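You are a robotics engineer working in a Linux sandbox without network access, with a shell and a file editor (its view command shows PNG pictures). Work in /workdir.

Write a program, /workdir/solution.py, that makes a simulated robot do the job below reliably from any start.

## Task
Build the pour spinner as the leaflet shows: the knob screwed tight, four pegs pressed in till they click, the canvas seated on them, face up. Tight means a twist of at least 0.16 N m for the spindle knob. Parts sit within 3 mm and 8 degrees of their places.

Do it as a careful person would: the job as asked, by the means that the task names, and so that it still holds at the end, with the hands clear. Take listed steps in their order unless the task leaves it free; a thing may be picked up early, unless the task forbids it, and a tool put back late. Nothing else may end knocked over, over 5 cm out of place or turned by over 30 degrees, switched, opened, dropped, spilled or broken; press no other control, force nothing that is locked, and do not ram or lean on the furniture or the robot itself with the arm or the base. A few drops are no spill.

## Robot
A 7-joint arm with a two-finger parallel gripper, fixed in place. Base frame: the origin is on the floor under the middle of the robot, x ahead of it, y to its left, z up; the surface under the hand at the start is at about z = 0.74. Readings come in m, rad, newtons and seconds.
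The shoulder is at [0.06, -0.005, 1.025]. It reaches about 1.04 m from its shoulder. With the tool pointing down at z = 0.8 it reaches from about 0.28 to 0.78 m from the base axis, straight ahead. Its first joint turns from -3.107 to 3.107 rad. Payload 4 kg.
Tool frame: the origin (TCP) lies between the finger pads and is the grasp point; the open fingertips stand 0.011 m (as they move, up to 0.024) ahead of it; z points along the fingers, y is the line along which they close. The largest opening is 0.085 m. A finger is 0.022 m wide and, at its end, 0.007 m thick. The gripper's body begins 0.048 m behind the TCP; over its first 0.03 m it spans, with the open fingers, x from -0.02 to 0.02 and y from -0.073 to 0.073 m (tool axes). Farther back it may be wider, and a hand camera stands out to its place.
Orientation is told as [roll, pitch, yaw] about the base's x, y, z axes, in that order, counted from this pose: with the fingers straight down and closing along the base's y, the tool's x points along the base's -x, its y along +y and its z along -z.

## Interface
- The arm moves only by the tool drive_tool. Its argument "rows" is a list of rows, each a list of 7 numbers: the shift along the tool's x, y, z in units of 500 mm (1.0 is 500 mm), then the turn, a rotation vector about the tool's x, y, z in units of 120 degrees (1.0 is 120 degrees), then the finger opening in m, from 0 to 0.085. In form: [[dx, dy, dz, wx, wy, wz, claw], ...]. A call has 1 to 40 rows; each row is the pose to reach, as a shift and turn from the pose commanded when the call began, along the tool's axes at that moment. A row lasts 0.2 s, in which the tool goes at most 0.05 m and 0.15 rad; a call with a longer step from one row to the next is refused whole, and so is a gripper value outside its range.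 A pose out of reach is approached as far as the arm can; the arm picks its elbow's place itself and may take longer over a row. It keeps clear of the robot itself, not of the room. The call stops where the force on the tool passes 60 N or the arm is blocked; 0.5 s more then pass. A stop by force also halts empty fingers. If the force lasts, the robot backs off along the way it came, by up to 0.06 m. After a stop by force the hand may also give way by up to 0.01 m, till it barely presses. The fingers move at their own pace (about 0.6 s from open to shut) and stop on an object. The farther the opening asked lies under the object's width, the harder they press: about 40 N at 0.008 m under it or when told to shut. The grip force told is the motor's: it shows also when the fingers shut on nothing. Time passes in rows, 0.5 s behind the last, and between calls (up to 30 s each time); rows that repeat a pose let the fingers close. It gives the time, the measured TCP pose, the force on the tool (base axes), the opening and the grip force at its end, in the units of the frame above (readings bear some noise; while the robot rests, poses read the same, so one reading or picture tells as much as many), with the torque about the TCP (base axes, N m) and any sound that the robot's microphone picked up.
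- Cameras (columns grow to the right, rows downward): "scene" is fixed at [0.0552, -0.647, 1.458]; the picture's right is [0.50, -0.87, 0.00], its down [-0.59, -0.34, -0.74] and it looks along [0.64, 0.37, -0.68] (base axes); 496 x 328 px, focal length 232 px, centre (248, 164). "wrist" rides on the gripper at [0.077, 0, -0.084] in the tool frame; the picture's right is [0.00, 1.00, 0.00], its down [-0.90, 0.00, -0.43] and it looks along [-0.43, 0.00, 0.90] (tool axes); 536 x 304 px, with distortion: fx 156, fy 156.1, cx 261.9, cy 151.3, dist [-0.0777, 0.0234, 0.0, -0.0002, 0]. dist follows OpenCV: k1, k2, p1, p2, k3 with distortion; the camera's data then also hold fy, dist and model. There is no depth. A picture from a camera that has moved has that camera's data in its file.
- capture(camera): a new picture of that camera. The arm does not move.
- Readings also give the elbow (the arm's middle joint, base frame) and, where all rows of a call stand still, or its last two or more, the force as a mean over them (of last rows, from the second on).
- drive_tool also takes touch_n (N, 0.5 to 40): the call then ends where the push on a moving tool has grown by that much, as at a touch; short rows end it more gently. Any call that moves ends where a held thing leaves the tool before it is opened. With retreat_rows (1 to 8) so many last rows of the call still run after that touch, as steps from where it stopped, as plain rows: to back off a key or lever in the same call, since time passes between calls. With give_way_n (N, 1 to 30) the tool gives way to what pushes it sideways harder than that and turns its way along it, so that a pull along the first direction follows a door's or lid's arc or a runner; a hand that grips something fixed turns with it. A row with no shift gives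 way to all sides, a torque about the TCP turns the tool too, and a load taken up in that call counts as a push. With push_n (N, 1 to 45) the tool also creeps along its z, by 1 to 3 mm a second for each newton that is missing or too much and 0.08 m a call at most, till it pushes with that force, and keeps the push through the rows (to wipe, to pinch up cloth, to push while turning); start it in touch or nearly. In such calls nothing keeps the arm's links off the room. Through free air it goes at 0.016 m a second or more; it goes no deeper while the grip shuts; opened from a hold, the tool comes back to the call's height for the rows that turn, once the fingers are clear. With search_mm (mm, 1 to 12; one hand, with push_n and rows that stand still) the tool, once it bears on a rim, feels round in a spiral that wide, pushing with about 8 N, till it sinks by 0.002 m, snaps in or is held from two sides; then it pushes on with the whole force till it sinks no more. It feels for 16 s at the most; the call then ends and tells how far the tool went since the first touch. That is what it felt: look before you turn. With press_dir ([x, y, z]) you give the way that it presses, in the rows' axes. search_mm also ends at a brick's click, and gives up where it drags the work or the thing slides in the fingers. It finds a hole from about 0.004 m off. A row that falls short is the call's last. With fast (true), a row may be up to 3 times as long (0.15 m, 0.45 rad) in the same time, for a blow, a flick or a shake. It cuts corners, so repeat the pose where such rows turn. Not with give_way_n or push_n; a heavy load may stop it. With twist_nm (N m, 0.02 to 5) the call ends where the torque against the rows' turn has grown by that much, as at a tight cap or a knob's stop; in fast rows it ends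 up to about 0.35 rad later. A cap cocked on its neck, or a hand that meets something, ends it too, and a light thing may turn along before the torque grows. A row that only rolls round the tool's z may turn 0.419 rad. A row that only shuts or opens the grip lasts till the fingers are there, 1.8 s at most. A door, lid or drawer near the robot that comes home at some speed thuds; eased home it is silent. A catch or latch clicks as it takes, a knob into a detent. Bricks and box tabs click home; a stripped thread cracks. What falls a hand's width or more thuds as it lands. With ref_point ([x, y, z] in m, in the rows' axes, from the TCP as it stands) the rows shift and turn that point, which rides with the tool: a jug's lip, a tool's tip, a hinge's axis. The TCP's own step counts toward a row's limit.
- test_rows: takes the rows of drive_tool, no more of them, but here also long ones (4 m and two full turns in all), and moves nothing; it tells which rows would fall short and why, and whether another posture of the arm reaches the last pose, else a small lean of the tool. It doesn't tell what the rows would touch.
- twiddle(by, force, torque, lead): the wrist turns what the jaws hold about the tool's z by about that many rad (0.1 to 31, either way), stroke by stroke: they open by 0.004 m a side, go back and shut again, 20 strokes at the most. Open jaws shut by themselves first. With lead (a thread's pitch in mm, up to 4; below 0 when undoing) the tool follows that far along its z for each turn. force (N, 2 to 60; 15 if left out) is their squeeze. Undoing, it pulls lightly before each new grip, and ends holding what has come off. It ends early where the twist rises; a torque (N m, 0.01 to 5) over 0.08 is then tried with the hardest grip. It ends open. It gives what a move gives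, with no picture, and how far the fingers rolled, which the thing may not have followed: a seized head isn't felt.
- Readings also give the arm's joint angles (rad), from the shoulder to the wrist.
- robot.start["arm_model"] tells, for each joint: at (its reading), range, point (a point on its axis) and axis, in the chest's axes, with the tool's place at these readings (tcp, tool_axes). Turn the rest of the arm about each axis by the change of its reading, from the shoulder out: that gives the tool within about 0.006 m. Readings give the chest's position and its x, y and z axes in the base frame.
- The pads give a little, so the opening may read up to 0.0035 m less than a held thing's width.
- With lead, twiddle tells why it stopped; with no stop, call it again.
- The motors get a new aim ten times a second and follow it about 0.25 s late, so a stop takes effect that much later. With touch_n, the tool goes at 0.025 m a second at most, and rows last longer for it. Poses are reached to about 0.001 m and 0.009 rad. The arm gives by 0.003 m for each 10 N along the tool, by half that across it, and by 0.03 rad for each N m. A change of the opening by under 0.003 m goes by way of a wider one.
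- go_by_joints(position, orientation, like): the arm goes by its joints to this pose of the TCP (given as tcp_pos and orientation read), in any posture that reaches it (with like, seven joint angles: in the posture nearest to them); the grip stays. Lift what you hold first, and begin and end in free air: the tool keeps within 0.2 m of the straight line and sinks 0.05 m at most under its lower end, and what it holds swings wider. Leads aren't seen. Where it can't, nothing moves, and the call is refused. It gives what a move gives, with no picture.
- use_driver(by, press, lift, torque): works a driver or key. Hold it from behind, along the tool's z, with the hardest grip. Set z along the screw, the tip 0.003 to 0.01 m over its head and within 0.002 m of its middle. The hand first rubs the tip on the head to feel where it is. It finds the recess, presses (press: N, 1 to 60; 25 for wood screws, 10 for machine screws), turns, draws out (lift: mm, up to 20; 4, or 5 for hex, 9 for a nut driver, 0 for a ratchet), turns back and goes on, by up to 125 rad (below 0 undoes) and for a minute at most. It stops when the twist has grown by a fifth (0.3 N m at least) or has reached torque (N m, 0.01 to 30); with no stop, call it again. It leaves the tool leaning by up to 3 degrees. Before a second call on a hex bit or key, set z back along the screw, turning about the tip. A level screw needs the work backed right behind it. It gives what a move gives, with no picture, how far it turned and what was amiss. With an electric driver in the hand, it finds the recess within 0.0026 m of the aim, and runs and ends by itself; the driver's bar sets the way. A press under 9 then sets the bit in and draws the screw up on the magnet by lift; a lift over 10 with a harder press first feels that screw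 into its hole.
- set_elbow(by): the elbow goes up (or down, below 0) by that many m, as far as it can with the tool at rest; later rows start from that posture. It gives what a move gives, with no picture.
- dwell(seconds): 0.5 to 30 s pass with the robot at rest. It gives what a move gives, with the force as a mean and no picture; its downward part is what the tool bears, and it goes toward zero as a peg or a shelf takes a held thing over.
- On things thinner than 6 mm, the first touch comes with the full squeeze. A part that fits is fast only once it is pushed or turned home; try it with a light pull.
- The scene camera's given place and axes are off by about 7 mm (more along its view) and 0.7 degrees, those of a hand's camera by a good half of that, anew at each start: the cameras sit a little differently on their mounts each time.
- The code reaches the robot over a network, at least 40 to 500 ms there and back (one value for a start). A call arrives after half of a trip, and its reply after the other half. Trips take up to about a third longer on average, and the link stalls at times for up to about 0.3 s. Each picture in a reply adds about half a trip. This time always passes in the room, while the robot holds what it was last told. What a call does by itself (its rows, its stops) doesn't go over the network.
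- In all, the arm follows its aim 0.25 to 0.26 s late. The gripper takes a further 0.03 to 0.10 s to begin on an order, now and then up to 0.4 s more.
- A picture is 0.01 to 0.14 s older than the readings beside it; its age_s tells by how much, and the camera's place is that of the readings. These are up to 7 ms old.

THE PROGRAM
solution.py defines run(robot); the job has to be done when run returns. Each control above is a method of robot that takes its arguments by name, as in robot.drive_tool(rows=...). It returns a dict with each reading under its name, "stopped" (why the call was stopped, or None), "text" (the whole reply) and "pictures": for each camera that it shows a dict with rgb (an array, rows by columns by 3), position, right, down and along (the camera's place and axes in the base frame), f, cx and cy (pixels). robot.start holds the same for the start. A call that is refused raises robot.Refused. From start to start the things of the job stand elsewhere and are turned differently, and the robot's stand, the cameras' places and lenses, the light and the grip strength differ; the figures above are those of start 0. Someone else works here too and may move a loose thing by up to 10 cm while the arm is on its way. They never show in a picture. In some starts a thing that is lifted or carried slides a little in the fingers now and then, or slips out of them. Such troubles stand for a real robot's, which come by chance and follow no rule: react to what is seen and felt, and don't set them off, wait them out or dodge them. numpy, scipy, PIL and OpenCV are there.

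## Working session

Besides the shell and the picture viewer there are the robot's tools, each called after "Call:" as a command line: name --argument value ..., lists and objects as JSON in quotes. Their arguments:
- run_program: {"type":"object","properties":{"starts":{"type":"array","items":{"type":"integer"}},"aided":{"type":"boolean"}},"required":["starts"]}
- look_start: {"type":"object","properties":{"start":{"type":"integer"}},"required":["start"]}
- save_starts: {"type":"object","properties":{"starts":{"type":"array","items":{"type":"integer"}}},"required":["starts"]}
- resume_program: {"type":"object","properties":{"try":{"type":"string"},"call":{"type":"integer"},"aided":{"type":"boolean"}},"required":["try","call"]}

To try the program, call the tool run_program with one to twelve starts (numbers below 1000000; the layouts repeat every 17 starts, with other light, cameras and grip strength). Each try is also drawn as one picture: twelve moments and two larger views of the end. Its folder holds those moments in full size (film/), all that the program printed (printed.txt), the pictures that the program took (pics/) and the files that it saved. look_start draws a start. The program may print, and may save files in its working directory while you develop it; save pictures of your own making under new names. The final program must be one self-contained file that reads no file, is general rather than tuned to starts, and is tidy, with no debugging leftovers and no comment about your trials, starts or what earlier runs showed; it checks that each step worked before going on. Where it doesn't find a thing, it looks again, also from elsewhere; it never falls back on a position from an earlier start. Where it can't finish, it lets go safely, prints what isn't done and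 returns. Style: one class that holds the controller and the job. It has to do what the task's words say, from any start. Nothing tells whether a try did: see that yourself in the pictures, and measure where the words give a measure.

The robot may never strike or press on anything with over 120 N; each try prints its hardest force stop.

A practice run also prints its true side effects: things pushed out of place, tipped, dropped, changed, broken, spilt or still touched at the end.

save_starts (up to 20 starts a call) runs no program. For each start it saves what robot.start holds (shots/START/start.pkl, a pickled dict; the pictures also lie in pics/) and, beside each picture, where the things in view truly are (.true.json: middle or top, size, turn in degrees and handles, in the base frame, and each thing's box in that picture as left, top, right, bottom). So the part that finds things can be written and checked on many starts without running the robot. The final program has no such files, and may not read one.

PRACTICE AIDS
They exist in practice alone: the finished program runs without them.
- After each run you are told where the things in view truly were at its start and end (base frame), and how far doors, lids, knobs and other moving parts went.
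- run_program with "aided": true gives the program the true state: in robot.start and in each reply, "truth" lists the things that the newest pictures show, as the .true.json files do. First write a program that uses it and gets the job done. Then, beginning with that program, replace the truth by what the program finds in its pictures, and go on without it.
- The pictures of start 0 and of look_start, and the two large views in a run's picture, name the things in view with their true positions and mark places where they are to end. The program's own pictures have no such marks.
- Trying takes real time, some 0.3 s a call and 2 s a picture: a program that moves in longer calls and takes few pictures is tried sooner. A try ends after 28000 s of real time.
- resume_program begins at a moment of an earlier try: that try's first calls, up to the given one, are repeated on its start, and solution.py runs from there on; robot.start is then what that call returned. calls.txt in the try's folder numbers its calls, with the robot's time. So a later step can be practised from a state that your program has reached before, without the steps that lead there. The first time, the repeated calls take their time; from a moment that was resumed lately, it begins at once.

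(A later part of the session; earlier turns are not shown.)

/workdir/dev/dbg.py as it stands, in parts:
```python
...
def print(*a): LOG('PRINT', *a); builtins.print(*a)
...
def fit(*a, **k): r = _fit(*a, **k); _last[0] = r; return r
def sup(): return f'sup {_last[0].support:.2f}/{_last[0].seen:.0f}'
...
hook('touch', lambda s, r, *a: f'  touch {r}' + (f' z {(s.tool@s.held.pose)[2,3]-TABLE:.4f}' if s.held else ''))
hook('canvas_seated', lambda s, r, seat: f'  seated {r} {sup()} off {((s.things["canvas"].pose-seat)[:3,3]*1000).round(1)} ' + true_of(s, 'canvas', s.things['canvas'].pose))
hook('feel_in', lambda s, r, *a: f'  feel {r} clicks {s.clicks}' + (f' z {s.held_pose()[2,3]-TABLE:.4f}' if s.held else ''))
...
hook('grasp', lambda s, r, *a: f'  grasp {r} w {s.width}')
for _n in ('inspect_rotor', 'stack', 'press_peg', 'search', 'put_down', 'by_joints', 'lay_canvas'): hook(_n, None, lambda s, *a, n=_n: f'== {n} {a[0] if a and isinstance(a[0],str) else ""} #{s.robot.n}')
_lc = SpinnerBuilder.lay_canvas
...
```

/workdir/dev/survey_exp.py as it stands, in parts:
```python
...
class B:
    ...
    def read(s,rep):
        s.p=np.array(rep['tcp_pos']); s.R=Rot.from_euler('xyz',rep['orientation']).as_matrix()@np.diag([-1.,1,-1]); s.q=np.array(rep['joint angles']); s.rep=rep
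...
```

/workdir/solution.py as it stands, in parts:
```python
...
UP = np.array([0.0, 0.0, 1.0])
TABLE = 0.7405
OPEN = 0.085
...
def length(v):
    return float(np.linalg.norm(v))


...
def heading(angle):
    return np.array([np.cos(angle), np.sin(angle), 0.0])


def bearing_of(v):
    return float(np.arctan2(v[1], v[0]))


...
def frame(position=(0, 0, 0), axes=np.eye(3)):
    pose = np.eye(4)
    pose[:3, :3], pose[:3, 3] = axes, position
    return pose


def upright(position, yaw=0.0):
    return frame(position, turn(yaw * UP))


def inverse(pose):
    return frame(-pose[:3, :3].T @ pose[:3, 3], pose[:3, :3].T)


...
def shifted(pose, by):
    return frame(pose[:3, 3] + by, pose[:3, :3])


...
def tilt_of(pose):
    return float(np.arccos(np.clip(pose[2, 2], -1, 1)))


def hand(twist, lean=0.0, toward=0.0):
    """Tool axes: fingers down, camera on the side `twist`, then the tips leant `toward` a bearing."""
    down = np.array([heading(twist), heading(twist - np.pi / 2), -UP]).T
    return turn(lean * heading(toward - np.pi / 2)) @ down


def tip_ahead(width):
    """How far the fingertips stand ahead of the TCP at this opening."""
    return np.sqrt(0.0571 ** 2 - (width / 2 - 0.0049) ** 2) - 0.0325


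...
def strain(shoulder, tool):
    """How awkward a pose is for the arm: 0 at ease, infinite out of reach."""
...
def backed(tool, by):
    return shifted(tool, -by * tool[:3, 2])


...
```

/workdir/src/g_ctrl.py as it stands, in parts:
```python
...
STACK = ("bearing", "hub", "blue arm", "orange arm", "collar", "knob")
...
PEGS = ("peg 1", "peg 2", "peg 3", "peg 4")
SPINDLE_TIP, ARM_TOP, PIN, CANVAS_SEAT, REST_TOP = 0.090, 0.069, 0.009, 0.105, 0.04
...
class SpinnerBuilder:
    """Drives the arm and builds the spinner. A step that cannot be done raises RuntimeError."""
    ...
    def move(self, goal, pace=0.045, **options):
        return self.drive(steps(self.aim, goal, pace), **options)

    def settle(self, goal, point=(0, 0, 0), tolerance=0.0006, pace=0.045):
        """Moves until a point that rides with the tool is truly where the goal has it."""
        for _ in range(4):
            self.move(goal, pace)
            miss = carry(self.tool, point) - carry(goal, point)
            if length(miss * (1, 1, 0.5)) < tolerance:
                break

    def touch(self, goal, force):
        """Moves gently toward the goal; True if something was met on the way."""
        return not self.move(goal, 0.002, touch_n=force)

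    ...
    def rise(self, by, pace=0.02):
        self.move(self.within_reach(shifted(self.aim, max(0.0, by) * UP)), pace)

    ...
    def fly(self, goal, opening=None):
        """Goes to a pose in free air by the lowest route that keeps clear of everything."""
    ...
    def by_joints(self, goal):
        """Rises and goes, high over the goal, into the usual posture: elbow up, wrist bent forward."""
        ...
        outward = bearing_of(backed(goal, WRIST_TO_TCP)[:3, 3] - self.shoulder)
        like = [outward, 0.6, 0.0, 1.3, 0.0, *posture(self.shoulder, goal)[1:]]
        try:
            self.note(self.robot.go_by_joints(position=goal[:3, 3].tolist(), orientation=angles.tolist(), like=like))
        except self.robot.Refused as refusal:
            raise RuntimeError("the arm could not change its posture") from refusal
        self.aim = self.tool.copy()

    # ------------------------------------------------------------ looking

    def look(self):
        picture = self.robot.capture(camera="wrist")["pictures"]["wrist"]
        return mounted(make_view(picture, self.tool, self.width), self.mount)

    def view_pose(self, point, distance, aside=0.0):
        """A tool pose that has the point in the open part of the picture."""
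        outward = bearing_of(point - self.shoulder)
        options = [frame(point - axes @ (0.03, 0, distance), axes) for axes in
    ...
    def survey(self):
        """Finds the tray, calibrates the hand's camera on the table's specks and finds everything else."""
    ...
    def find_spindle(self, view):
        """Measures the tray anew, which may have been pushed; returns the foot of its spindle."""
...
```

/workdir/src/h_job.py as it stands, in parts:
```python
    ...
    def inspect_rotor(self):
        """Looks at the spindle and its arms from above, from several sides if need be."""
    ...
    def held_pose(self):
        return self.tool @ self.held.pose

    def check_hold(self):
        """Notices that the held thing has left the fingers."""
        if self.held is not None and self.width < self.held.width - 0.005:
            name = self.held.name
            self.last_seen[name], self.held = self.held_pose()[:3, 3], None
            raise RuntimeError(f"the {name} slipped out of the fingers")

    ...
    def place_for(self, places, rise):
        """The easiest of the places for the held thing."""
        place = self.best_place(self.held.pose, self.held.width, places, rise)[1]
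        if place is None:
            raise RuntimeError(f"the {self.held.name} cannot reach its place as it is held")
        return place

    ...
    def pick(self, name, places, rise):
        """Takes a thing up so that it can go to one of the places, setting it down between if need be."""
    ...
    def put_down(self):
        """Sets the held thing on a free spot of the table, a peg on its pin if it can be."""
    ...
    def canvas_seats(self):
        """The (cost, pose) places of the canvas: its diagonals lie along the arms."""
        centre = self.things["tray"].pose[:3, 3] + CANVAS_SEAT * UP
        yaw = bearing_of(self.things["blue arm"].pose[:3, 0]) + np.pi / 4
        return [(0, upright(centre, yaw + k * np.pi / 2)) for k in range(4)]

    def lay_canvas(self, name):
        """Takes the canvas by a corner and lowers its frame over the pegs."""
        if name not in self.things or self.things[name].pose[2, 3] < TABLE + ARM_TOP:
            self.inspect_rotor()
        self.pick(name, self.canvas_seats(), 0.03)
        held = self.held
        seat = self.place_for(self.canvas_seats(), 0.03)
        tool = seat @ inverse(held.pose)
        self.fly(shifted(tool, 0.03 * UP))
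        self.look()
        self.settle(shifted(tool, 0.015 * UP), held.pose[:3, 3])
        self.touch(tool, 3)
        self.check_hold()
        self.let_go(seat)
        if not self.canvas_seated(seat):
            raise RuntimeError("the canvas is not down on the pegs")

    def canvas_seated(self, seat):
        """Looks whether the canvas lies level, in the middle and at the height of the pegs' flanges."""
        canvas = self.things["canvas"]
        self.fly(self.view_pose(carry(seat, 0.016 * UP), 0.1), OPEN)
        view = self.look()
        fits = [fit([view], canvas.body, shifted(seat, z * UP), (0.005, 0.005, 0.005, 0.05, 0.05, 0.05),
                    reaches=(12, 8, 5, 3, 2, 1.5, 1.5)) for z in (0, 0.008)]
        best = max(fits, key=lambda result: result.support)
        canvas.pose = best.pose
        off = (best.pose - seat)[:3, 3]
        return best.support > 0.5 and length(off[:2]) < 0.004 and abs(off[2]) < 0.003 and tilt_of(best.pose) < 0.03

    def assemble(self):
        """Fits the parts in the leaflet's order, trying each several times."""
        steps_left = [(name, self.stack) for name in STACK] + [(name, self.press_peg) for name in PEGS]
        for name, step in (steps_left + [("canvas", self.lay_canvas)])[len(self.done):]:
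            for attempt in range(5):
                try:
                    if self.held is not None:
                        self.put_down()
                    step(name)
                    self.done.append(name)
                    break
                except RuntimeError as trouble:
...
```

```bash
cd /workdir; dev/L 128 | grep -v '^  touch False' | cut -c1-220
```

```text
== press_peg peg 4 #0
  grip peg 4 direct True cost 0.84 lean 32 open 0.025 posture [0.68 0.66 0.27] 
  confirm True sup 0.84/109 peg 4 true [0.729, -0.528, 0.767] err [-0.6  0.2  0.5] tilt 0.0/0 
  grasp True w 0.0101 
  prior         [-33.4  -0.   64.2] peg 4 true [0.694, -0.271, 0.85] err [-0.5  0.3 -0.2] tilt 0.2/1
  in hand sup 0.61/60 [-33.5  -0.   64. ] peg 4 true [0.694, -0.271, 0.85] err [-0.6  0.3 -0.1] tilt 0.3/1 
  spindle sup 0.72/421 [ 0.6208 -0.2696] tray true [0.621, -0.27, 0.785] err [-0.2  0.4  0. ] tilt 0.0/0 
  rotor True sup 0.77/68 yaw 89.9 blue arm true [0.621, -0.27, 0.802] err [-0.2  0.7  0.2] tilt 0.2/0 yawerr -0.1 
  touch True z 0.0648 
  feel True clicks 1 z 0.0554 
== press_peg peg 3 #19
  grip peg 3 direct True cost 0.00 lean 0 open 0.025 posture [ 0.65  1.14 -0.05] 
  confirm True sup 0.73/133 peg 3 true [0.408, -0.544, 0.767] err [-0.5  0.9  0.5] tilt 0.0/0 
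  grasp True w 0.0096 
  prior         [ 0.7 -0.  70.7] peg 3 true [0.621, -0.196, 0.849] err [-0.1 -0.3  0.3] tilt 0.3/1
  in hand sup 0.79/93 [ 0.6 -0.1 70.2] peg 3 true [0.621, -0.196, 0.849] err [-0.1 -0.2  0.8] tilt 0.3/1 
  spindle sup 0.62/707 [ 0.6206 -0.27  ] tray true [0.621, -0.27, 0.785] err [-0.4 -0.   0. ] tilt 0.0/0 
  rotor True sup 0.86/933 yaw 89.3 blue arm true [0.621, -0.27, 0.802] err [-0.9  0.4  0.3] tilt 0.3/0 yawerr 0.3 
  touch True z 0.0652 
  feel True clicks 2 z 0.0567 
== press_peg peg 2 #34
  grip peg 2 direct True cost 0.00 lean 0 open 0.025 posture [0.49 0.75 0.14] 
  confirm True sup 0.65/134 peg 2 true [0.353, -0.39, 0.767] err [-0.9  0.2  0.5] tilt 0.0/0 
  grasp True w 0.0097 
  prior         [ 0.1  0.1 70.5] peg 2 true [0.549, -0.269, 0.846] err [-1.7  0.   0.2] tilt 0.6/1
  in hand sup 0.66/88 [ 0.2 -0.1 70.1] peg 2 true [0.549, -0.269, 0.846] err [-1.6  0.2  0.6] tilt 0.5/1 
  spindle sup 0.64/607 [ 0.62   -0.2695] tray true [0.621, -0.27, 0.785] err [-1.   0.5  0. ] tilt 0.0/0 
  rotor True sup 0.74/878 yaw 89.2 blue arm true [0.621, -0.271, 0.802] err [-1.   1.2  0.1] tilt 1.2/0 yawerr 0.2 
  touch True z 0.0668 
  feel True clicks 3 z 0.0572 
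== press_peg peg 1 #53
  grip peg 1 direct True cost 0.00 lean 0 open 0.025 posture [ 0.44  0.65 -0.07] 
  confirm True sup 0.57/134 peg 1 true [0.448, -0.193, 0.767] err [-0.3  0.3  0.5] tilt 0.0/0 
  grasp True w 0.0099 
  prior         [-0.3  0.  70.5] peg 1 true [0.621, -0.342, 0.849] err [-1.1 -0.   0.1] tilt 0.2/1
  in hand sup 0.65/99 [-0.5 -0.1 70.7] peg 1 true [0.621, -0.342, 0.849] err [-1.1  0.2 -0.1] tilt 0.1/1 
  spindle sup 0.68/709 [ 0.6204 -0.2696] tray true [0.621, -0.27, 0.785] err [-0.6  0.4  0. ] tilt 0.0/0 
  rotor True sup 0.80/610 yaw 87.4 blue arm true [0.621, -0.27, 0.802] err [-0.6  0.3 -0.1] tilt 0.6/0 yawerr 0.4 
  touch True z 0.0641 
  feel True clicks 4 z 0.0556 
== inspect_rotor  #70
  spindle sup 0.60/844 [ 0.6205 -0.2696] tray true [0.621, -0.27, 0.785] err [-0.5  0.4  0. ] tilt 0.0/0 
  rotor True sup 0.57/668 yaw 92.2 blue arm true [0.621, -0.27, 0.802] err [-0.7  0.3  0. ] tilt 0.5/0 yawerr -0.8 
  grip canvas direct True cost 1.60 lean 82 open 0.037 posture [0.43 1.42 1.42] 
  confirm True sup 0.83/276 canvas true [0.598, -0.578, 0.788] err [-0.5  1.2 -0. ] tilt 0.0/0 yawerr -0.2 
  grasp True w 0.0117 
seat [ 0.6205 -0.2696  0.8455] -42.81019984223245 tool z [ 0.0414 -0.9991 -0.0031]
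  touch True z 0.1042 
OFF (0, 0) true [-0.7 -0.7 67. ] 1 -133.0 -87.0 z 0.1037 F [-0.19  0.77  4.58] M [-0.33  0.08 -0.01] at [-43.  15.] [0.621, -0.27, 0.785]
  touch True z 0.1037 
OFF (2, 0) true [ 0.7 -0.7 67. ] 1 -133.0 -87.0 z 0.1033 F [-0.39  0.74  4.55] M [-0.38  0.09  0.02] at [-35.   5.] [0.621, -0.27, 0.785]
  touch True z 0.1036 
OFF (4, 0) true [ 2.1 -0.8 67. ] 1 -133.0 -88.0 z 0.1032 F [-0.65  1.08  4.25] M [-0.3   0.06 -0.03] at [-39.  19.] [0.621, -0.27, 0.785]
  touch True z 0.1082 
OFF (6, 0) true [ 4.9 -0.9 70. ] 0 -133.0 -89.0 z 0.1062 F [-0.26  0.42  0.28] M [-0.01  0.01 -0.02] at [-75.  33.] [0.621, -0.27, 0.785]
  touch True z 0.1102 
OFF (-2, 0) true [-2.1 -0.6 72. ] 1 -133.0 -89.0 z 0.1077 F [ 0.59 -0.21  3.33] M [-0.38 -0.21  0.11] at [43. 39.] [0.621, -0.27, 0.785]
  touch True z 0.1082 
OFF (-4, 0) true [-4.3 -1.3 72. ] 2 -133.0 -89.0 z 0.1071 F [ 1.16 -0.02  3.39] M [-0.43 -0.19  0.13] at [44. 25.] [0.621, -0.27, 0.785]
  touch True z 0.1091 
OFF (-6, 0) true [-7.1 -1.1 73. ] 2 -133.0 -89.0 z 0.1068 F [ 0.42 -0.24  3.03] M [-0.33 -0.13  0.03] at [20. 29.] [0.621, -0.27, 0.785]
  touch True z 0.1015 
OFF (0, 2) true [-0.6  2.1 67. ] 2 -133.0 -89.0 z 0.1013 F [-0.02  0.7   4.19] M [-0.28  0.07 -0.01] at [-46.  22.] [0.621, -0.27, 0.785]
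  touch True z 0.1016 
OFF (0, 4) true [-1.3  2.9 67. ] 2 -133.0 -87.0 z 0.1015 F [-0.46  0.49  3.58] M [-0.25  0.03 -0.04] at [-38.  27.] [0.621, -0.27, 0.785]
  touch True z 0.1017 
OFF (0, 6) true [-1.3  4.3 67. ] 2 -133.0 -87.0 z 0.1015 F [0.09 0.5  4.15] M [-0.34  0.1  -0.03] at [-41.   9.] [0.621, -0.27, 0.785]
  touch True z 0.1043 
OFF (0, -2) true [-0.8 -2.1 67. ] 1 -133.0 -87.0 z 0.1026 F [-0.11  0.64  1.06] M [-0.04 -0.07  0.03] at [-5. 95.] [0.621, -0.27, 0.785]
  touch True z 0.1024 
OFF (0, -4) true [-1.6 -4.2 67. ] 1 -133.0 -87.0 z 0.1024 F [0.68 1.88 3.71] M [-0.22  0.    0.11] at [-39.  33.] [0.621, -0.27, 0.785]
  touch True z 0.1117 
OFF (0, -6) true [-0.9 -6.3 75. ] 1 -133.0 -87.0 z 0.1103 F [-0.05  0.53  3.35] M [-0.23 -0.11  0.03] at [-9. 46.] [0.621, -0.27, 0.785]
  touch True z 0.1025 
OFF (4, 4) true [ 2.9  2.7 67. ] 1 -133.0 -88.0 z 0.1024 F [-0.68  1.54  4.15] M [-0.34  0.05 -0.07] at [-29.  16.] [0.621, -0.27, 0.785]
  touch True z 0.1099 
OFF (-4, -4) true [-4.4 -4.1 73. ] 2 -133.0 -87.0 z 0.1084 F [ 0.9  -0.15  2.39] M [-0.32 -0.18  0.11] at [62. 29.] [0.621, -0.27, 0.785]
  touch True z 0.1102 
OFF (4, -4) true [ 3.4 -3.7 73. ] 1 -133.0 -87.0 z 0.108 F [0.96 1.66 3.32] M [-0.19 -0.13  0.06] at [-8. 61.] [0.621, -0.27, 0.785]
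  touch True z 0.1098 
OFF (-4, 4) true [-4.9  2.3 73. ] 2 -133.0 -86.0 z 0.1079 F [ 0.43 -0.71  2.85] M [-0.4   0.01  0.03] at [ 10. -22.] [0.621, -0.27, 0.785]
  touch True z 0.1023 
OFF (0, 0) true [-0.7 -0.7 67. ] 2 -133.0 -86.0 z 0.1019 F [-0.09  0.94  3.4 ] M [-0.22 -0.02 -0.04] at [-31.  36.] [0.621, -0.27, 0.785]
END ['bearing', 'hub', 'blue arm', 'orange arm', 'collar', 'knob', 'peg 4', 'peg 3', 'peg 2', 'peg 1']
```

```bash
cd /workdir; for d in runs/014_* runs/017_* runs/026*; do echo $d $(stat -c %y $d/solution.py | cut -c12-19) $(ls -tr --time-style=full-iso -l $d | sed -n 2p | awk '{print $7}' | cut -c1-8) $(ls -t --time-style=full-iso -l $d | sed -n 2p | awk '{print $7}' | cut -c1-8) $(wc -l < $d/calls.txt); done; ls -l --time-style=full-iso runs/017_start126/v0{01,11,12,20,30,40,44}.pkl
```

```text
runs/014_start102 19:46:30 00:00:00 19:47:32 23
runs/014_start103 19:46:52 00:00:00 19:47:44 23
runs/014_start106 19:47:13 00:00:00 19:48:04 23
runs/014_start108 19:46:30 00:00:00 19:47:34 23
runs/014_start111 19:46:30 00:00:00 19:47:30 23
runs/014_start112 19:47:13 00:00:00 19:48:08 23
runs/014_start113 19:47:15 00:00:00 19:48:05 23
runs/014_start114 19:46:49 00:00:00 19:47:45 23
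runs/014_start115 19:46:30 00:00:00 19:47:30 23
runs/014_start116 19:46:52 00:00:00 19:47:46 23
runs/014_start117 19:47:12 00:00:00 19:48:00 23
runs/014_start118 19:46:50 00:00:00 19:47:46 23
runs/017_start120 21:14:34 00:00:00 21:47:13 654
runs/017_start121 21:14:33 00:00:00 21:32:18 353
runs/017_start126 21:14:33 00:00:00 21:31:18 287
runs/017_start128 21:14:33 00:00:00 21:31:27 270
runs/026_start128 00:29:35 00:00:00 00:50:11 371
-rw-r--r-- 1 agent agent 2380 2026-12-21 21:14:43.211565201 +0000 runs/017_start126/v001.pkl
-rw-r--r-- 1 agent agent 2494 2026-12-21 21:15:14.540533734 +0000 runs/017_start126/v011.pkl
-rw-r--r-- 1 agent agent 5770 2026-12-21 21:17:00.315377558 +0000 runs/017_start126/v012.pkl
-rw-r--r-- 1 agent agent 5374 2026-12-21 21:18:34.927622148 +0000 runs/017_start126/v020.pkl
-rw-r--r-- 1 agent agent 5762 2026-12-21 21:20:25.325732267 +0000 runs/017_start126/v030.pkl
-rw-r--r-- 1 agent agent 5903 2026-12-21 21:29:14.354568121 +0000 runs/017_start126/v040.pkl
-rw-r--r-- 1 agent agent 5772 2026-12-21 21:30:50.703938839 +0000 runs/017_start126/v044.pkl
```

```bash
cd /workdir; python - <<'E'
p='/workdir/src/h_job.py'; s=open(p).read()
s=s[:s.index('    def lay_canvas(self, name):')]+'''    def lay_canvas(self, name):
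        """Takes the canvas by a corner, lowers its frame over the pegs and sees that it is down."""
        if self.held is None and not self.canvas_on_pegs():
            self.inspect_rotor()
            self.pick(name, self.canvas_seats(), 0.03)
        if self.held is not None:
            self.lower_canvas()
        for _ in range(4):
            if self.canvas_seated():
                return
            self.nudge_canvas()
        raise RuntimeError("the canvas is not down on the pegs")

    def canvas_on_pegs(self):
        return "canvas" in self.things and self.things["canvas"].pose[2, 3] > TABLE + ARM_TOP

    def lower_canvas(self):
        """Feels for the place where the frame passes the pegs' nubs, and lets go there."""
        in_hand = self.held.pose
        seat = self.place_for(self.canvas_seats(), 0.03)
        self.fly(shifted(seat, 0.03 * UP) @ inverse(in_hand))
        around = [0.0035 * heading(angle) for angle in np.arange(6) * np.pi / 3]
        for offset in [np.zeros(3)] + around + [np.zeros(3)]:
            tool = shifted(seat, offset) @ inverse(in_hand)
            self.move(shifted(self.aim, (tool[2, 3] + 0.014 - self.aim[2, 3]) * UP), 0.01)
            self.settle(shifted(tool, 0.014 * UP), in_hand[:3, 3], 0.0008)
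            self.touch(tool, 2.5)
            self.check_hold()
            if (self.held_pose() - seat)[2, 3] < 0.002:
                break
        self.let_go(seat)

    def canvas_seated(self):
        """Looks whether the canvas lies level, in the middle and at the height of the pegs' flanges."""
        canvas = self.things["canvas"]
        centre = self.things["tray"].pose[:3, 3] + CANVAS_SEAT * UP
        self.fly(self.view_pose(centre + 0.016 * UP, 0.1), OPEN)
        view = self.look()
        centre = self.find_spindle(view) + CANVAS_SEAT * UP
        yaw = bearing_of(canvas.pose[:3, 0])
        starts = [upright(centre, yaw), upright(centre + 0.008 * UP, yaw), canvas.pose]
        starts += [upright(centre + 0.005 * UP + 0.008 * heading(yaw + k * np.pi / 2), yaw) for k in range(4)]
        best = max((fit([view], canvas.body, start, (0.005, 0.005, 0.005, 0.05, 0.05, 0.05),
                        reaches=(12, 8, 5, 3, 2, 1.5, 1.5)) for start in starts), key=lambda result: result.support)
        if best.support < 0.45:
            self.last_seen["canvas"] = self.things.pop("canvas").pose[:3, 3]
            raise RuntimeError("the canvas is not to be seen on the pegs")
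        canvas.pose, off = best.pose, best.pose[:3, 3] - centre
        return length(off[:2]) < 0.005 and off[2] < 0.003 and tilt_of(best.pose) < 0.03

    def nudge_canvas(self):
        """Pushes a canvas that lies on the nubs toward the middle, with the shut fingers on its edges."""
        self.unwind()
        pose, centre = self.things["canvas"].pose, self.things["tray"].pose[:3, 3] + CANVAS_SEAT * UP
        sides = [heading(bearing_of(pose[:3, 0]) + k * np.pi / 2) for k in range(4)]
        for side in sorted(sides, key=lambda side: side @ (centre - pose[:3, 3]))[:2]:
            tips = centre + (0.075 + 0.011) * side + 0.002 * UP
            options = [hand(bearing_of(way * side), lean, bearing_of(tips - self.shoulder))
                       for way in (1, -1) for lean in (0, 0.15, 0.3)]
            tool = min((backed(frame(tips, axes), tip_ahead(0)) for axes in options),
                       key=lambda tool: min(strain(self.shoulder, tool), 50) + tilt_of(-tool))
            clear = shifted(tool, (side @ (pose[:3, 3] - centre) + 0.015) * side)
            self.fly(shifted(clear, 0.04 * UP), 0.0)
            if not self.touch(clear, 3):
                self.touch(shifted(tool, -0.001 * side), 2)
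            self.move(clear, 0.01)
            self.rise(0.04)

    def assemble(self):
        """Fits the parts in the leaflet's order, trying each several times; of the pegs, the easiest first."""
        stages = [((name,), self.stack) for name in STACK] + [(PEGS, self.press_peg), (("canvas",), self.lay_canvas)]
        for names, step in stages:
            failures = {name: 0 for name in names if name not in self.done}
            while failures:
                name = min(failures, key=lambda name: (failures[name], name not in self.things
                                                       or tilt_of(self.things[name].pose) > 1))
                try:
                    if self.held is None:
                        self.unwind()
                    elif name != "canvas":
                        self.put_down()
                    step(name)
                except RuntimeError as trouble:
                    failures[name] += 1
                    if failures[name] == 5:
                        raise
                    print(f"{trouble}; trying again")
                else:
                    self.done.append(name)
                    del failures[name]

    def leave(self):
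        """Sets down whatever is still held, and takes the hand clear."""
        try:
            if self.held is not None:
                self.put_down()
        except RuntimeError:
            if self.held is not None:
                self.touch(shifted(self.aim, (TABLE - 0.01 - self.held_pose()[2, 3]) * UP), 3)
                self.let_go(self.held_pose())
        self.rise(0.08)

    def build(self):
        try:
            self.survey()
            self.assemble()
        except (RuntimeError, self.robot.Refused) as trouble:
            print(f"Stopped: {trouble}")
        self.leave()
        missing = [name for name in STACK + PEGS + ("canvas",) if name not in self.done]
        print(f"Not fitted: {', '.join(missing)}" if missing else "The pour spinner is built.")


def run(robot):
    SpinnerBuilder(robot).build()
'''
open(p,'w').write(s)
p='/workdir/src/g_ctrl.py'; s=open(p).read()
s=s.replace('''    # ------------------------------------------------------------ looking
''','''    def unwind(self):
        """Turns the forearm back if a level grip has left it rolled over."""
        if abs(self.reply["joint angles"][4]) > np.pi / 2:
            spot = self.things["tray"].pose[:3, 3] - (0.15, 0, 0)
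            self.by_joints(frame(spot, hand(bearing_of(spot - self.shoulder))))

    # ------------------------------------------------------------ looking
''')
open(p,'w').write(s)
p='/workdir/dev/dbg.py'; s=open(p).read()
s=s.replace("""lambda s, r, seat: f'  seated {r} {sup()} off {((s.things["canvas"].pose-seat)[:3,3]*1000).round(1)} '""","""lambda s, r: f'  seated {r} off {((s.things["canvas"].pose-s.things["tray"].pose)[:3,3]*1000-105*UP).round(1)} '""")
s=s.replace("for _n in ('inspect_rotor',","for _n in ('nudge_canvas', 'inspect_rotor',")
s+='''
_lg = SpinnerBuilder.let_go
def let_go(s, pose):
    if s.held.name == 'canvas': s.look(); s.robot.capture(camera='scene'); s.robot.pics -= 1
    return _lg(s, pose)
SpinnerBuilder.let_go = let_go
'''
open(p,'w').write(s)
E
dev/mk; python -m pyflakes solution.py 2>/dev/null | head
```

```text
1681 solution.py
```

Call:
run_program --starts '[119,122,123,124,125,127,129,130,131,132,133,135]' --aided true

```text
start 119: the program ran to its end; ended at 658 s after 282 calls; force stops 0; side effects: none; picture: runs/027_start119/film.png
truly, at the start (base frame, m): ball bearing middle [0.501, 0.108, 0.745], turned -154.0 degrees; hub disc middle [0.684, -0.111, 0.747], turned -69.0 degrees; brass collar middle [0.331, -0.234, 0.745], turned 91.0 degrees; blue spinner arm middle [0.771, 0.033, 0.747], turned -102.0 degrees; orange spinner arm middle [0.519, -0.042, 0.747], turned 103.0 degrees; square canvas middle [0.719, -0.624, 0.788], turned -89.0 degrees; canvas peg middle [0.486, -0.575, 0.767], turned -162.0 degrees; canvas peg middle [0.371, -0.54, 0.75], turned 111.0 degrees; canvas peg middle [0.388, -0.355, 0.767], turned 135.0 degrees; canvas peg middle [0.451, -0.349, 0.767], turned -141.0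 degrees; spindle knob middle [0.654, 0.019, 0.749], turned 99.0 degrees; blue squeeze bottle middle [0.906, 0.04, 0.819], turned -90.0 degrees; yellow squeeze bottle middle [0.926, 0.12, 0.819], turned -90.0 degrees
truly, at the end (base frame, m): blue spinner arm middle [0.621, -0.32, 0.802], turned 95.0 degrees; orange spinner arm middle [0.621, -0.32, 0.802], turned -176.0 degrees; square canvas middle [0.621, -0.321, 0.854], turned -41.0 degrees; spinner base middle [0.621, -0.32, 0.785], turned -90.0 degrees; pour spinner leaflet middle [0.874, -0.291, 0.873], turned -91.0 degrees; peg rack middle [0.475, -0.498, 0.748], turned -91.0 degrees; canvas rest middle [0.719, -0.624, 0.76], turned -89.0 degrees
The pour spinner is built.

start 122: the program ran to its end; ended at 832 s after 321 calls; force stops 0; side effects: none; picture: runs/027_start122/film.png
truly, at the start (base frame, m): ball bearing middle [0.738, 0.089, 0.745], turned -31.0 degrees; hub disc middle [0.659, 0.054, 0.747], turned -111.0 degrees; blue spinner arm middle [0.511, -0.061, 0.747], turned -47.0 degrees; orange spinner arm middle [0.68, -0.151, 0.747], turned -150.0 degrees; square canvas middle [0.693, -0.736, 0.788], turned -88.0 degrees; canvas peg middle [0.443, -0.493, 0.767], turned -70.0 degrees; canvas peg middle [0.432, -0.444, 0.767], turned 71.0 degrees; canvas peg middle [0.419, -0.569, 0.767], turned 69.0 degrees; canvas peg middle [0.721, -0.62, 0.767], turned 159.0 degrees
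truly, at the end (base frame, m): blue spinner arm middle [0.621, -0.371, 0.802], turned -92.0 degrees; orange spinner arm middle [0.621, -0.371, 0.802], turned -180.0 degrees; square canvas middle [0.624, -0.373, 0.854], turned -136.0 degrees; spinner base middle [0.621, -0.37, 0.785], turned -90.0 degrees; peg rack middle [0.606, -0.56, 0.748], turned -90.0 degrees; pour spinner leaflet middle [0.893, -0.33, 0.873], turned -91.0 degrees
The pour spinner is built.

start 123: the program ran to its end; ended at 613 s after 236 calls; force stops 0; side effects: none; picture: runs/027_start123/film.png
truly, at the start (base frame, m): ball bearing middle [0.84, 0.095, 0.745], turned -86.0 degrees; hub disc middle [0.653, -0.128, 0.747], turned -88.0 degrees; brass collar middle [0.575, 0.015, 0.745], turned -152.0 degrees; blue spinner arm middle [0.612, -0.048, 0.747], turned 169.0 degrees; orange spinner arm middle [0.426, -0.119, 0.747], turned 63.0 degrees; square canvas middle [0.636, -0.603, 0.788], turned -94.0 degrees; canvas peg middle [0.421, -0.517, 0.767], turned 179.0 degrees; canvas peg middle [0.398, -0.288, 0.767], turned -52.0 degrees; canvas peg middle [0.365, -0.414, 0.767], turned -97.0 degrees; canvas peg middle [0.598, -0.483, 0.767], turned -55.0 degrees; spindle knob middle [0.744, 0.07, 0.749], turned 11.0 degrees; spinner base middle [0.621, -0.32, 0.785], turned -90.0 degrees; peg rack middle [0.606, -0.51, 0.748], turned -90.0 degrees; pour spinner leaflet middle [0.873, -0.26, 0.873], turned -87.0 degrees
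truly, at the end (base frame, m): blue spinner arm middle [0.621, -0.32, 0.802], turned 93.0 degrees; orange spinner arm middle [0.621, -0.32, 0.802], turned 4.0 degrees; square canvas middle [0.62, -0.32, 0.853], turned -131.0 degrees; spinner base middle [0.621, -0.32, 0.785], turned -90.0 degrees; pour spinner leaflet middle [0.873, -0.26, 0.873], turned -87.0 degrees; peg rack middle [0.606, -0.51, 0.748], turned -90.0 degrees; canvas rest middle [0.636, -0.603, 0.76], turned -94.0 degrees
The pour spinner is built.

start 124: the program ran to its end; ended at 613 s after 250 calls; force stops 0; side effects: none; picture: runs/027_start124/film.png
truly, at the start (base frame, m): ball bearing middle [0.593, 0.428, 0.745], turned 144.0 degrees; hub disc middle [0.685, 0.263, 0.747], turned -155.0 degrees; brass collar middle [0.367, 0.07, 0.745], turned 21.0 degrees; blue spinner arm middle [0.62, 0.119, 0.747], turned -7.0 degrees; orange spinner arm middle [0.5, 0.288, 0.747], turned 14.0 degrees; square canvas middle [0.743, -0.432, 0.788], turned -76.0 degrees; canvas peg middle [0.649, -0.251, 0.75], turned 151.0 degrees; canvas peg middle [0.55, -0.372, 0.767], turned -34.0 degrees; canvas peg middle [0.761, -0.242, 0.767], turned -59.0 degrees; canvas peg middle [0.425, -0.102, 0.767], turned -39.0 degrees; spindle knob middle [0.425, 0.128, 0.749], turned -161.0 degrees
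truly, at the end (base frame, m): blue spinner arm middle [0.621, -0.07, 0.802], turned -89.0 degrees; orange spinner arm middle [0.621, -0.071, 0.802], turned 1.0 degrees; square canvas middle [0.619, -0.07, 0.854], turned -134.0 degrees; spinner base middle [0.621, -0.07, 0.785], turned -90.0 degrees; pour spinner leaflet middle [0.895, -0.06, 0.873], turned -91.0 degrees; peg rack middle [0.6, -0.3, 0.748], turned -86.0 degrees
The pour spinner is built.

start 125: the program ran to its end; ended at 720 s after 292 calls; force stops 0; side effects: none; picture: runs/027_start125/film.png
truly, at the start (base frame, m): ball bearing middle [0.768, -0.074, 0.745], turned -6.0 degrees; hub disc middle [0.769, 0.061, 0.747], turned -68.0 degrees; brass collar middle [0.76, -0.15, 0.745], turned 5.0 degrees; blue spinner arm middle [0.653, -0.069, 0.747], turned 70.0 degrees; orange spinner arm middle [0.41, -0.253, 0.747], turned 142.0 degrees; square canvas middle [0.61, -0.654, 0.788], turned -89.0 degrees; canvas peg middle [0.571, -0.493, 0.767], turned -89.0 degrees; canvas peg middle [0.49, -0.402, 0.767], turned -164.0 degrees; canvas peg middle [0.465, -0.504, 0.767], turned 69.0 degrees; canvas peg middle [0.674, -0.482, 0.75], turned 26.0 degrees; spindle knob middle [0.566, -0.003, 0.749], turned 25.0 degrees
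truly, at the end (base frame, m): blue spinner arm middle [0.671, -0.32, 0.802], turned -88.0 degrees; orange spinner arm middle [0.671, -0.32, 0.802], turned -178.0 degrees; square canvas middle [0.672, -0.322, 0.854], turned -134.0 degrees; spinner base middle [0.671, -0.32, 0.785], turned -90.0 degrees; pour spinner leaflet middle [0.938, -0.413, 0.873], turned -89.0 degrees; peg rack middle [0.707, -0.548, 0.748], turned -113.0 degrees; canvas rest middle [0.61, -0.654, 0.76], turned -89.0 degrees
The pour spinner is built.

start 127: the program ran to its end; ended at 614 s after 263 calls; force stops 0; side effects: none; picture: runs/027_start127/film.png
truly, at the start (base frame, m): ball bearing middle [0.427, -0.212, 0.745], turned 37.0 degrees; hub disc middle [0.712, 0.097, 0.747], turned 175.0 degrees; brass collar middle [0.629, 0.062, 0.745], turned -35.0 degrees; blue spinner arm middle [0.498, 0.085, 0.747], turned -23.0 degrees; orange spinner arm middle [0.463, -0.056, 0.747], turned -38.0 degrees; square canvas middle [0.636, -0.703, 0.788], turned -86.0 degrees; canvas peg middle [0.449, -0.486, 0.767], turned -115.0 degrees; canvas peg middle [0.545, -0.582, 0.767], turned 103.0 degrees; canvas peg middle [0.369, -0.288, 0.767], turned -104.0 degrees; canvas peg middle [0.746, -0.499, 0.767], turned -133.0 degrees; spinner base middle [0.621, -0.32, 0.785], turned -90.0 degrees
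truly, at the end (base frame, m): blue spinner arm middle [0.621, -0.32, 0.802], turned -91.0 degrees; orange spinner arm middle [0.621, -0.32, 0.802], turned -1.0 degrees; square canvas middle [0.619, -0.319, 0.854], turned -136.0 degrees; spinner base middle [0.621, -0.32, 0.785], turned -90.0 degrees; pour spinner leaflet middle [0.881, -0.257, 0.873], turned -90.0 degrees; peg rack middle [0.606, -0.51, 0.748], turned -90.0 degrees
The pour spinner is built.

start 129: the program ran to its end; ended at 842 s after 265 calls; force stops 0; side effects: none; picture: runs/027_start129/film.png
truly, at the start (base frame, m): ball bearing middle [0.475, 0.1, 0.745], turned 141.0 degrees; hub disc middle [0.583, 0.268, 0.747], turned -112.0 degrees; brass collar middle [0.44, 0.292, 0.745], turned 116.0 degrees; blue spinner arm middle [0.652, 0.144, 0.747], turned -8.0 degrees; orange spinner arm middle [0.728, 0.219, 0.747], turned -167.0 degrees; square canvas middle [0.564, -0.44, 0.788], turned -72.0 degrees; canvas peg middle [0.747, -0.264, 0.767], turned -42.0 degrees; canvas peg middle [0.694, -0.319, 0.767], turned 169.0 degrees; canvas peg middle [0.454, -0.199, 0.767], turned 131.0 degrees; spindle knob middle [0.47, 0.186, 0.749], turned 72.0 degrees; spinner base middle [0.621, -0.07, 0.785], turned -90.0 degrees; peg rack middle [0.606, -0.26, 0.748], turned -90.0 degrees; pour spinner leaflet middle [0.882, -0.063, 0.873], turned -89.0 degrees; canvas rest middle [0.564, -0.44, 0.76], turned -72.0 degrees
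truly, at the end (base frame, m): hub disc middle [0.622, -0.071, 0.788], turned -142.0 degrees; brass collar middle [0.622, -0.071, 0.814], turned 72.0 degrees; blue spinner arm middle [0.622, -0.071, 0.802], turned -88.0 degrees; orange spinner arm middle [0.622, -0.071, 0.802], turned -177.0 degrees; square canvas middle [0.564, -0.44, 0.788], turned -72.0 degrees; canvas peg middle [0.625, -0.143, 0.828], turned -41.0 degrees; canvas peg middle [0.533, -0.144, 0.76], turned -141.0 degrees; canvas peg middle [0.694, -0.068, 0.827], turned -171.0 degrees; canvas peg middle [0.551, -0.075, 0.828], turned 151.0 degrees; spindle knob middle [0.622, -0.071, 0.828], turned 37.0 degrees; peg rack middle [0.606, -0.26, 0.748], turned -90.0 degrees; spinner base middle [0.622, -0.071, 0.785], turned -89.0 degrees; canvas rest middle [0.564, -0.44, 0.76], turned -72.0 degrees; pour spinner leaflet middle [0.882, -0.063, 0.873], turned -89.0 degrees
the peg 2 slipped out of the fingers; trying again
the peg 2 slipped out of the fingers; trying again
there is no room to take the peg 2; trying again
there is no room to take the peg 2; trying again
Stopped: there is no room to take the peg 2
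Not fitted: peg 2, canvas

start 130: the program ran to its end; ended at 605 s after 243 calls; force stops 0; side effects: none; picture: runs/027_start130/film.png
truly, at the start (base frame, m): ball bearing middle [0.492, -0.127, 0.745], turned -37.0 degrees; hub disc middle [0.616, -0.041, 0.747], turned -166.0 degrees; brass collar middle [0.487, -0.012, 0.745], turned 155.0 degrees; blue spinner arm middle [0.653, -0.176, 0.747], turned 25.0 degrees; orange spinner arm middle [0.533, 0.074, 0.747], turned 149.0 degrees; square canvas middle [0.601, -0.71, 0.788], turned -119.0 degrees; canvas peg middle [0.339, -0.487, 0.767], turned -76.0 degrees; canvas peg middle [0.405, -0.452, 0.767], turned -2.0 degrees; canvas peg middle [0.418, -0.306, 0.767], turned -122.0 degrees; canvas peg middle [0.738, -0.603, 0.767], turned -153.0 degrees; spindle knob middle [0.381, -0.249, 0.749], turned 63.0 degrees; spinner base middle [0.621, -0.37, 0.785], turned -90.0 degrees
truly, at the end (base frame, m): blue spinner arm middle [0.621, -0.37, 0.802], turned -89.0 degrees; orange spinner arm middle [0.621, -0.371, 0.802], turned -179.0 degrees; square canvas middle [0.622, -0.374, 0.854], turned -133.0 degrees; spinner base middle [0.621, -0.37, 0.785], turned -90.0 degrees; peg rack middle [0.606, -0.56, 0.748], turned -90.0 degrees; pour spinner leaflet middle [0.89, -0.37, 0.873], turned -90.0 degrees
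The pour spinner is built.

start 131: the program ran to its end; ended at 599 s after 226 calls; force stops 0; side effects: none; picture: runs/027_start131/film.png
truly, at the start (base frame, m): ball bearing middle [0.756, -0.001, 0.745], turned 88.0 degrees; hub disc middle [0.715, -0.086, 0.747], turned -143.0 degrees; brass collar middle [0.6, -0.135, 0.745], turned 56.0 degrees; blue spinner arm middle [0.428, -0.157, 0.747], turned 71.0 degrees; orange spinner arm middle [0.602, 0.016, 0.747], turned -116.0 degrees; square canvas middle [0.781, -0.654, 0.788], turned -100.0 degrees; canvas peg middle [0.485, -0.355, 0.767], turned 164.0 degrees; canvas peg middle [0.463, -0.289, 0.767], turned -70.0 degrees; canvas peg middle [0.434, -0.484, 0.767], turned 26.0 degrees; canvas peg middle [0.722, -0.538, 0.774], turned -92.0 degrees; spindle knob middle [0.672, 0.188, 0.749], turned -172.0 degrees; spinner base middle [0.671, -0.32, 0.785], turned -90.0 degrees; blue squeeze bottle middle [0.956, 0.04, 0.819], turned -90.0 degrees
truly, at the end (base frame, m): hub disc middle [0.671, -0.32, 0.788], turned -141.0 degrees; blue spinner arm middle [0.671, -0.32, 0.802], turned 93.0 degrees; orange spinner arm middle [0.671, -0.32, 0.802], turned -178.0 degrees; square canvas middle [0.781, -0.654, 0.788], turned -100.0 degrees; canvas peg middle [0.667, -0.248, 0.828], turned -172.0 degrees; canvas peg middle [0.6, -0.322, 0.828], turned -68.0 degrees; canvas peg middle [0.674, -0.391, 0.828], turned 46.0 degrees; canvas peg middle [0.692, -0.384, 0.76], turned 145.0 degrees; spindle knob middle [0.671, -0.32, 0.828], turned 151.0 degrees; spinner base middle [0.671, -0.32, 0.785], turned -90.0 degrees; pour spinner leaflet middle [0.939, -0.295, 0.873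], turned -89.0 degrees; peg rack middle [0.647, -0.535, 0.748], turned -92.0 degrees; canvas rest middle [0.781, -0.654, 0.76], turned -100.0 degrees
the blue arm slipped out of the fingers; trying again
the peg 4 slipped out of the fingers; trying again
there is no room to take the peg 4; trying again
there is no room to take the peg 4; trying again
there is no room to take the peg 4; trying again
Stopped: there is no room to take the peg 4
Not fitted: peg 4, canvas

start 132: the program ran to its end; ended at 949 s after 395 calls; force stops 0; side effects: none; picture: runs/027_start132/film.png
truly, at the start (base frame, m): ball bearing middle [0.511, 0.199, 0.745], turned -115.0 degrees; hub disc middle [0.627, 0.242, 0.747], turned -168.0 degrees; brass collar middle [0.356, 0.031, 0.745], turned 11.0 degrees; blue spinner arm middle [0.399, -0.072, 0.747], turned 40.0 degrees; orange spinner arm middle [0.602, 0.003, 0.747], turned 43.0 degrees; square canvas middle [0.685, -0.598, 0.788], turned -84.0 degrees; canvas peg middle [0.485, -0.41, 0.767], turned -102.0 degrees; canvas peg middle [0.635, -0.386, 0.767], turned 58.0 degrees; canvas peg middle [0.451, -0.236, 0.767], turned -29.0 degrees; spindle knob middle [0.749, 0.003, 0.749], turned 178.0 degrees; spinner base middle [0.621, -0.22, 0.785], turned -90.0 degrees; peg rack middle [0.662, -0.45, 0.748], turned -56.0 degrees
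truly, at the end (base frame, m): blue spinner arm middle [0.621, -0.221, 0.802], turned -70.0 degrees; orange spinner arm middle [0.621, -0.22, 0.802], turned 19.0 degrees; square canvas middle [0.622, -0.223, 0.854], turned -115.0 degrees; spinner base middle [0.621, -0.22, 0.785], turned -90.0 degrees; pour spinner leaflet middle [0.883, -0.271, 0.873], turned -89.0 degrees; peg rack middle [0.663, -0.452, 0.748], turned -57.0 degrees
the peg 4 slipped out of the fingers; trying again
The pour spinner is built.

start 133: the program ran to its end; ended at 709 s after 298 calls; force stops 0; side effects: none; picture: runs/027_start133/film.png
truly, at the start (base frame, m): ball bearing middle [0.717, -0.108, 0.745], turned -166.0 degrees; hub disc middle [0.616, 0.045, 0.747], turned 96.0 degrees; brass collar middle [0.723, -0.021, 0.745], turned -58.0 degrees; blue spinner arm middle [0.449, 0.089, 0.747], turned 40.0 degrees; orange spinner arm middle [0.565, -0.05, 0.747], turned -25.0 degrees; square canvas middle [0.608, -0.698, 0.788], turned -116.0 degrees; canvas peg middle [0.454, -0.384, 0.767], turned 139.0 degrees; canvas peg middle [0.696, -0.547, 0.75], turned 170.0 degrees; canvas peg middle [0.485, -0.561, 0.767], turned -150.0 degrees; canvas peg middle [0.818, -0.571, 0.767], turned -133.0 degrees; spindle knob middle [0.635, -0.149, 0.749], turned -69.0 degrees; spinner base middle [0.621, -0.32, 0.785], turned -90.0 degrees
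truly, at the end (base frame, m): hub disc middle [0.621, -0.32, 0.788], turned 65.0 degrees; blue spinner arm middle [0.621, -0.321, 0.802], turned -87.0 degrees; orange spinner arm middle [0.621, -0.321, 0.802], turned 1.0 degrees; square canvas middle [0.618, -0.323, 0.853], turned -133.0 degrees; spinner base middle [0.621, -0.32, 0.785], turned -90.0 degrees; pour spinner leaflet middle [0.879, -0.313, 0.873], turned -94.0 degrees; peg rack middle [0.611, -0.501, 0.748], turned -88.0 degrees
The pour spinner is built.

start 135: the program ran to its end; ended at 634 s after 282 calls; force stops 0; side effects: none; picture: runs/027_start135/film.png
truly, at the start (base frame, m): ball bearing middle [0.689, 0.08, 0.745], turned 143.0 degrees; hub disc middle [0.769, -0.018, 0.747], turned 65.0 degrees; brass collar middle [0.547, 0.107, 0.745], turned 163.0 degrees; blue spinner arm middle [0.406, 0.018, 0.747], turned -144.0 degrees; orange spinner arm middle [0.79, 0.272, 0.747], turned 174.0 degrees; square canvas middle [0.716, -0.541, 0.788], turned -107.0 degrees; canvas peg middle [0.429, -0.427, 0.767], turned -124.0 degrees; canvas peg middle [0.394, -0.295, 0.767], turned -152.0 degrees; canvas peg middle [0.503, -0.167, 0.767], turned 156.0 degrees; canvas peg middle [0.485, -0.281, 0.767], turned -166.0 degrees; spindle knob middle [0.553, 0.022, 0.749], turned -95.0 degrees; spinner base middle [0.671, -0.22, 0.785], turned -90.0 degrees
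truly, at the end (base frame, m): blue spinner arm middle [0.671, -0.22, 0.802], turned 83.0 degrees; orange spinner arm middle [0.672, -0.22, 0.802], turned 171.0 degrees; square canvas middle [0.671, -0.222, 0.854], turned -142.0 degrees; spinner base middle [0.671, -0.22, 0.785], turned -90.0 degrees; peg rack middle [0.656, -0.41, 0.748], turned -90.0 degrees; pour spinner leaflet middle [0.932, -0.202, 0.873], turned -87.0 degrees; canvas rest middle [0.716, -0.541, 0.76], turned -107.0 degrees
The pour spinner is built.
```

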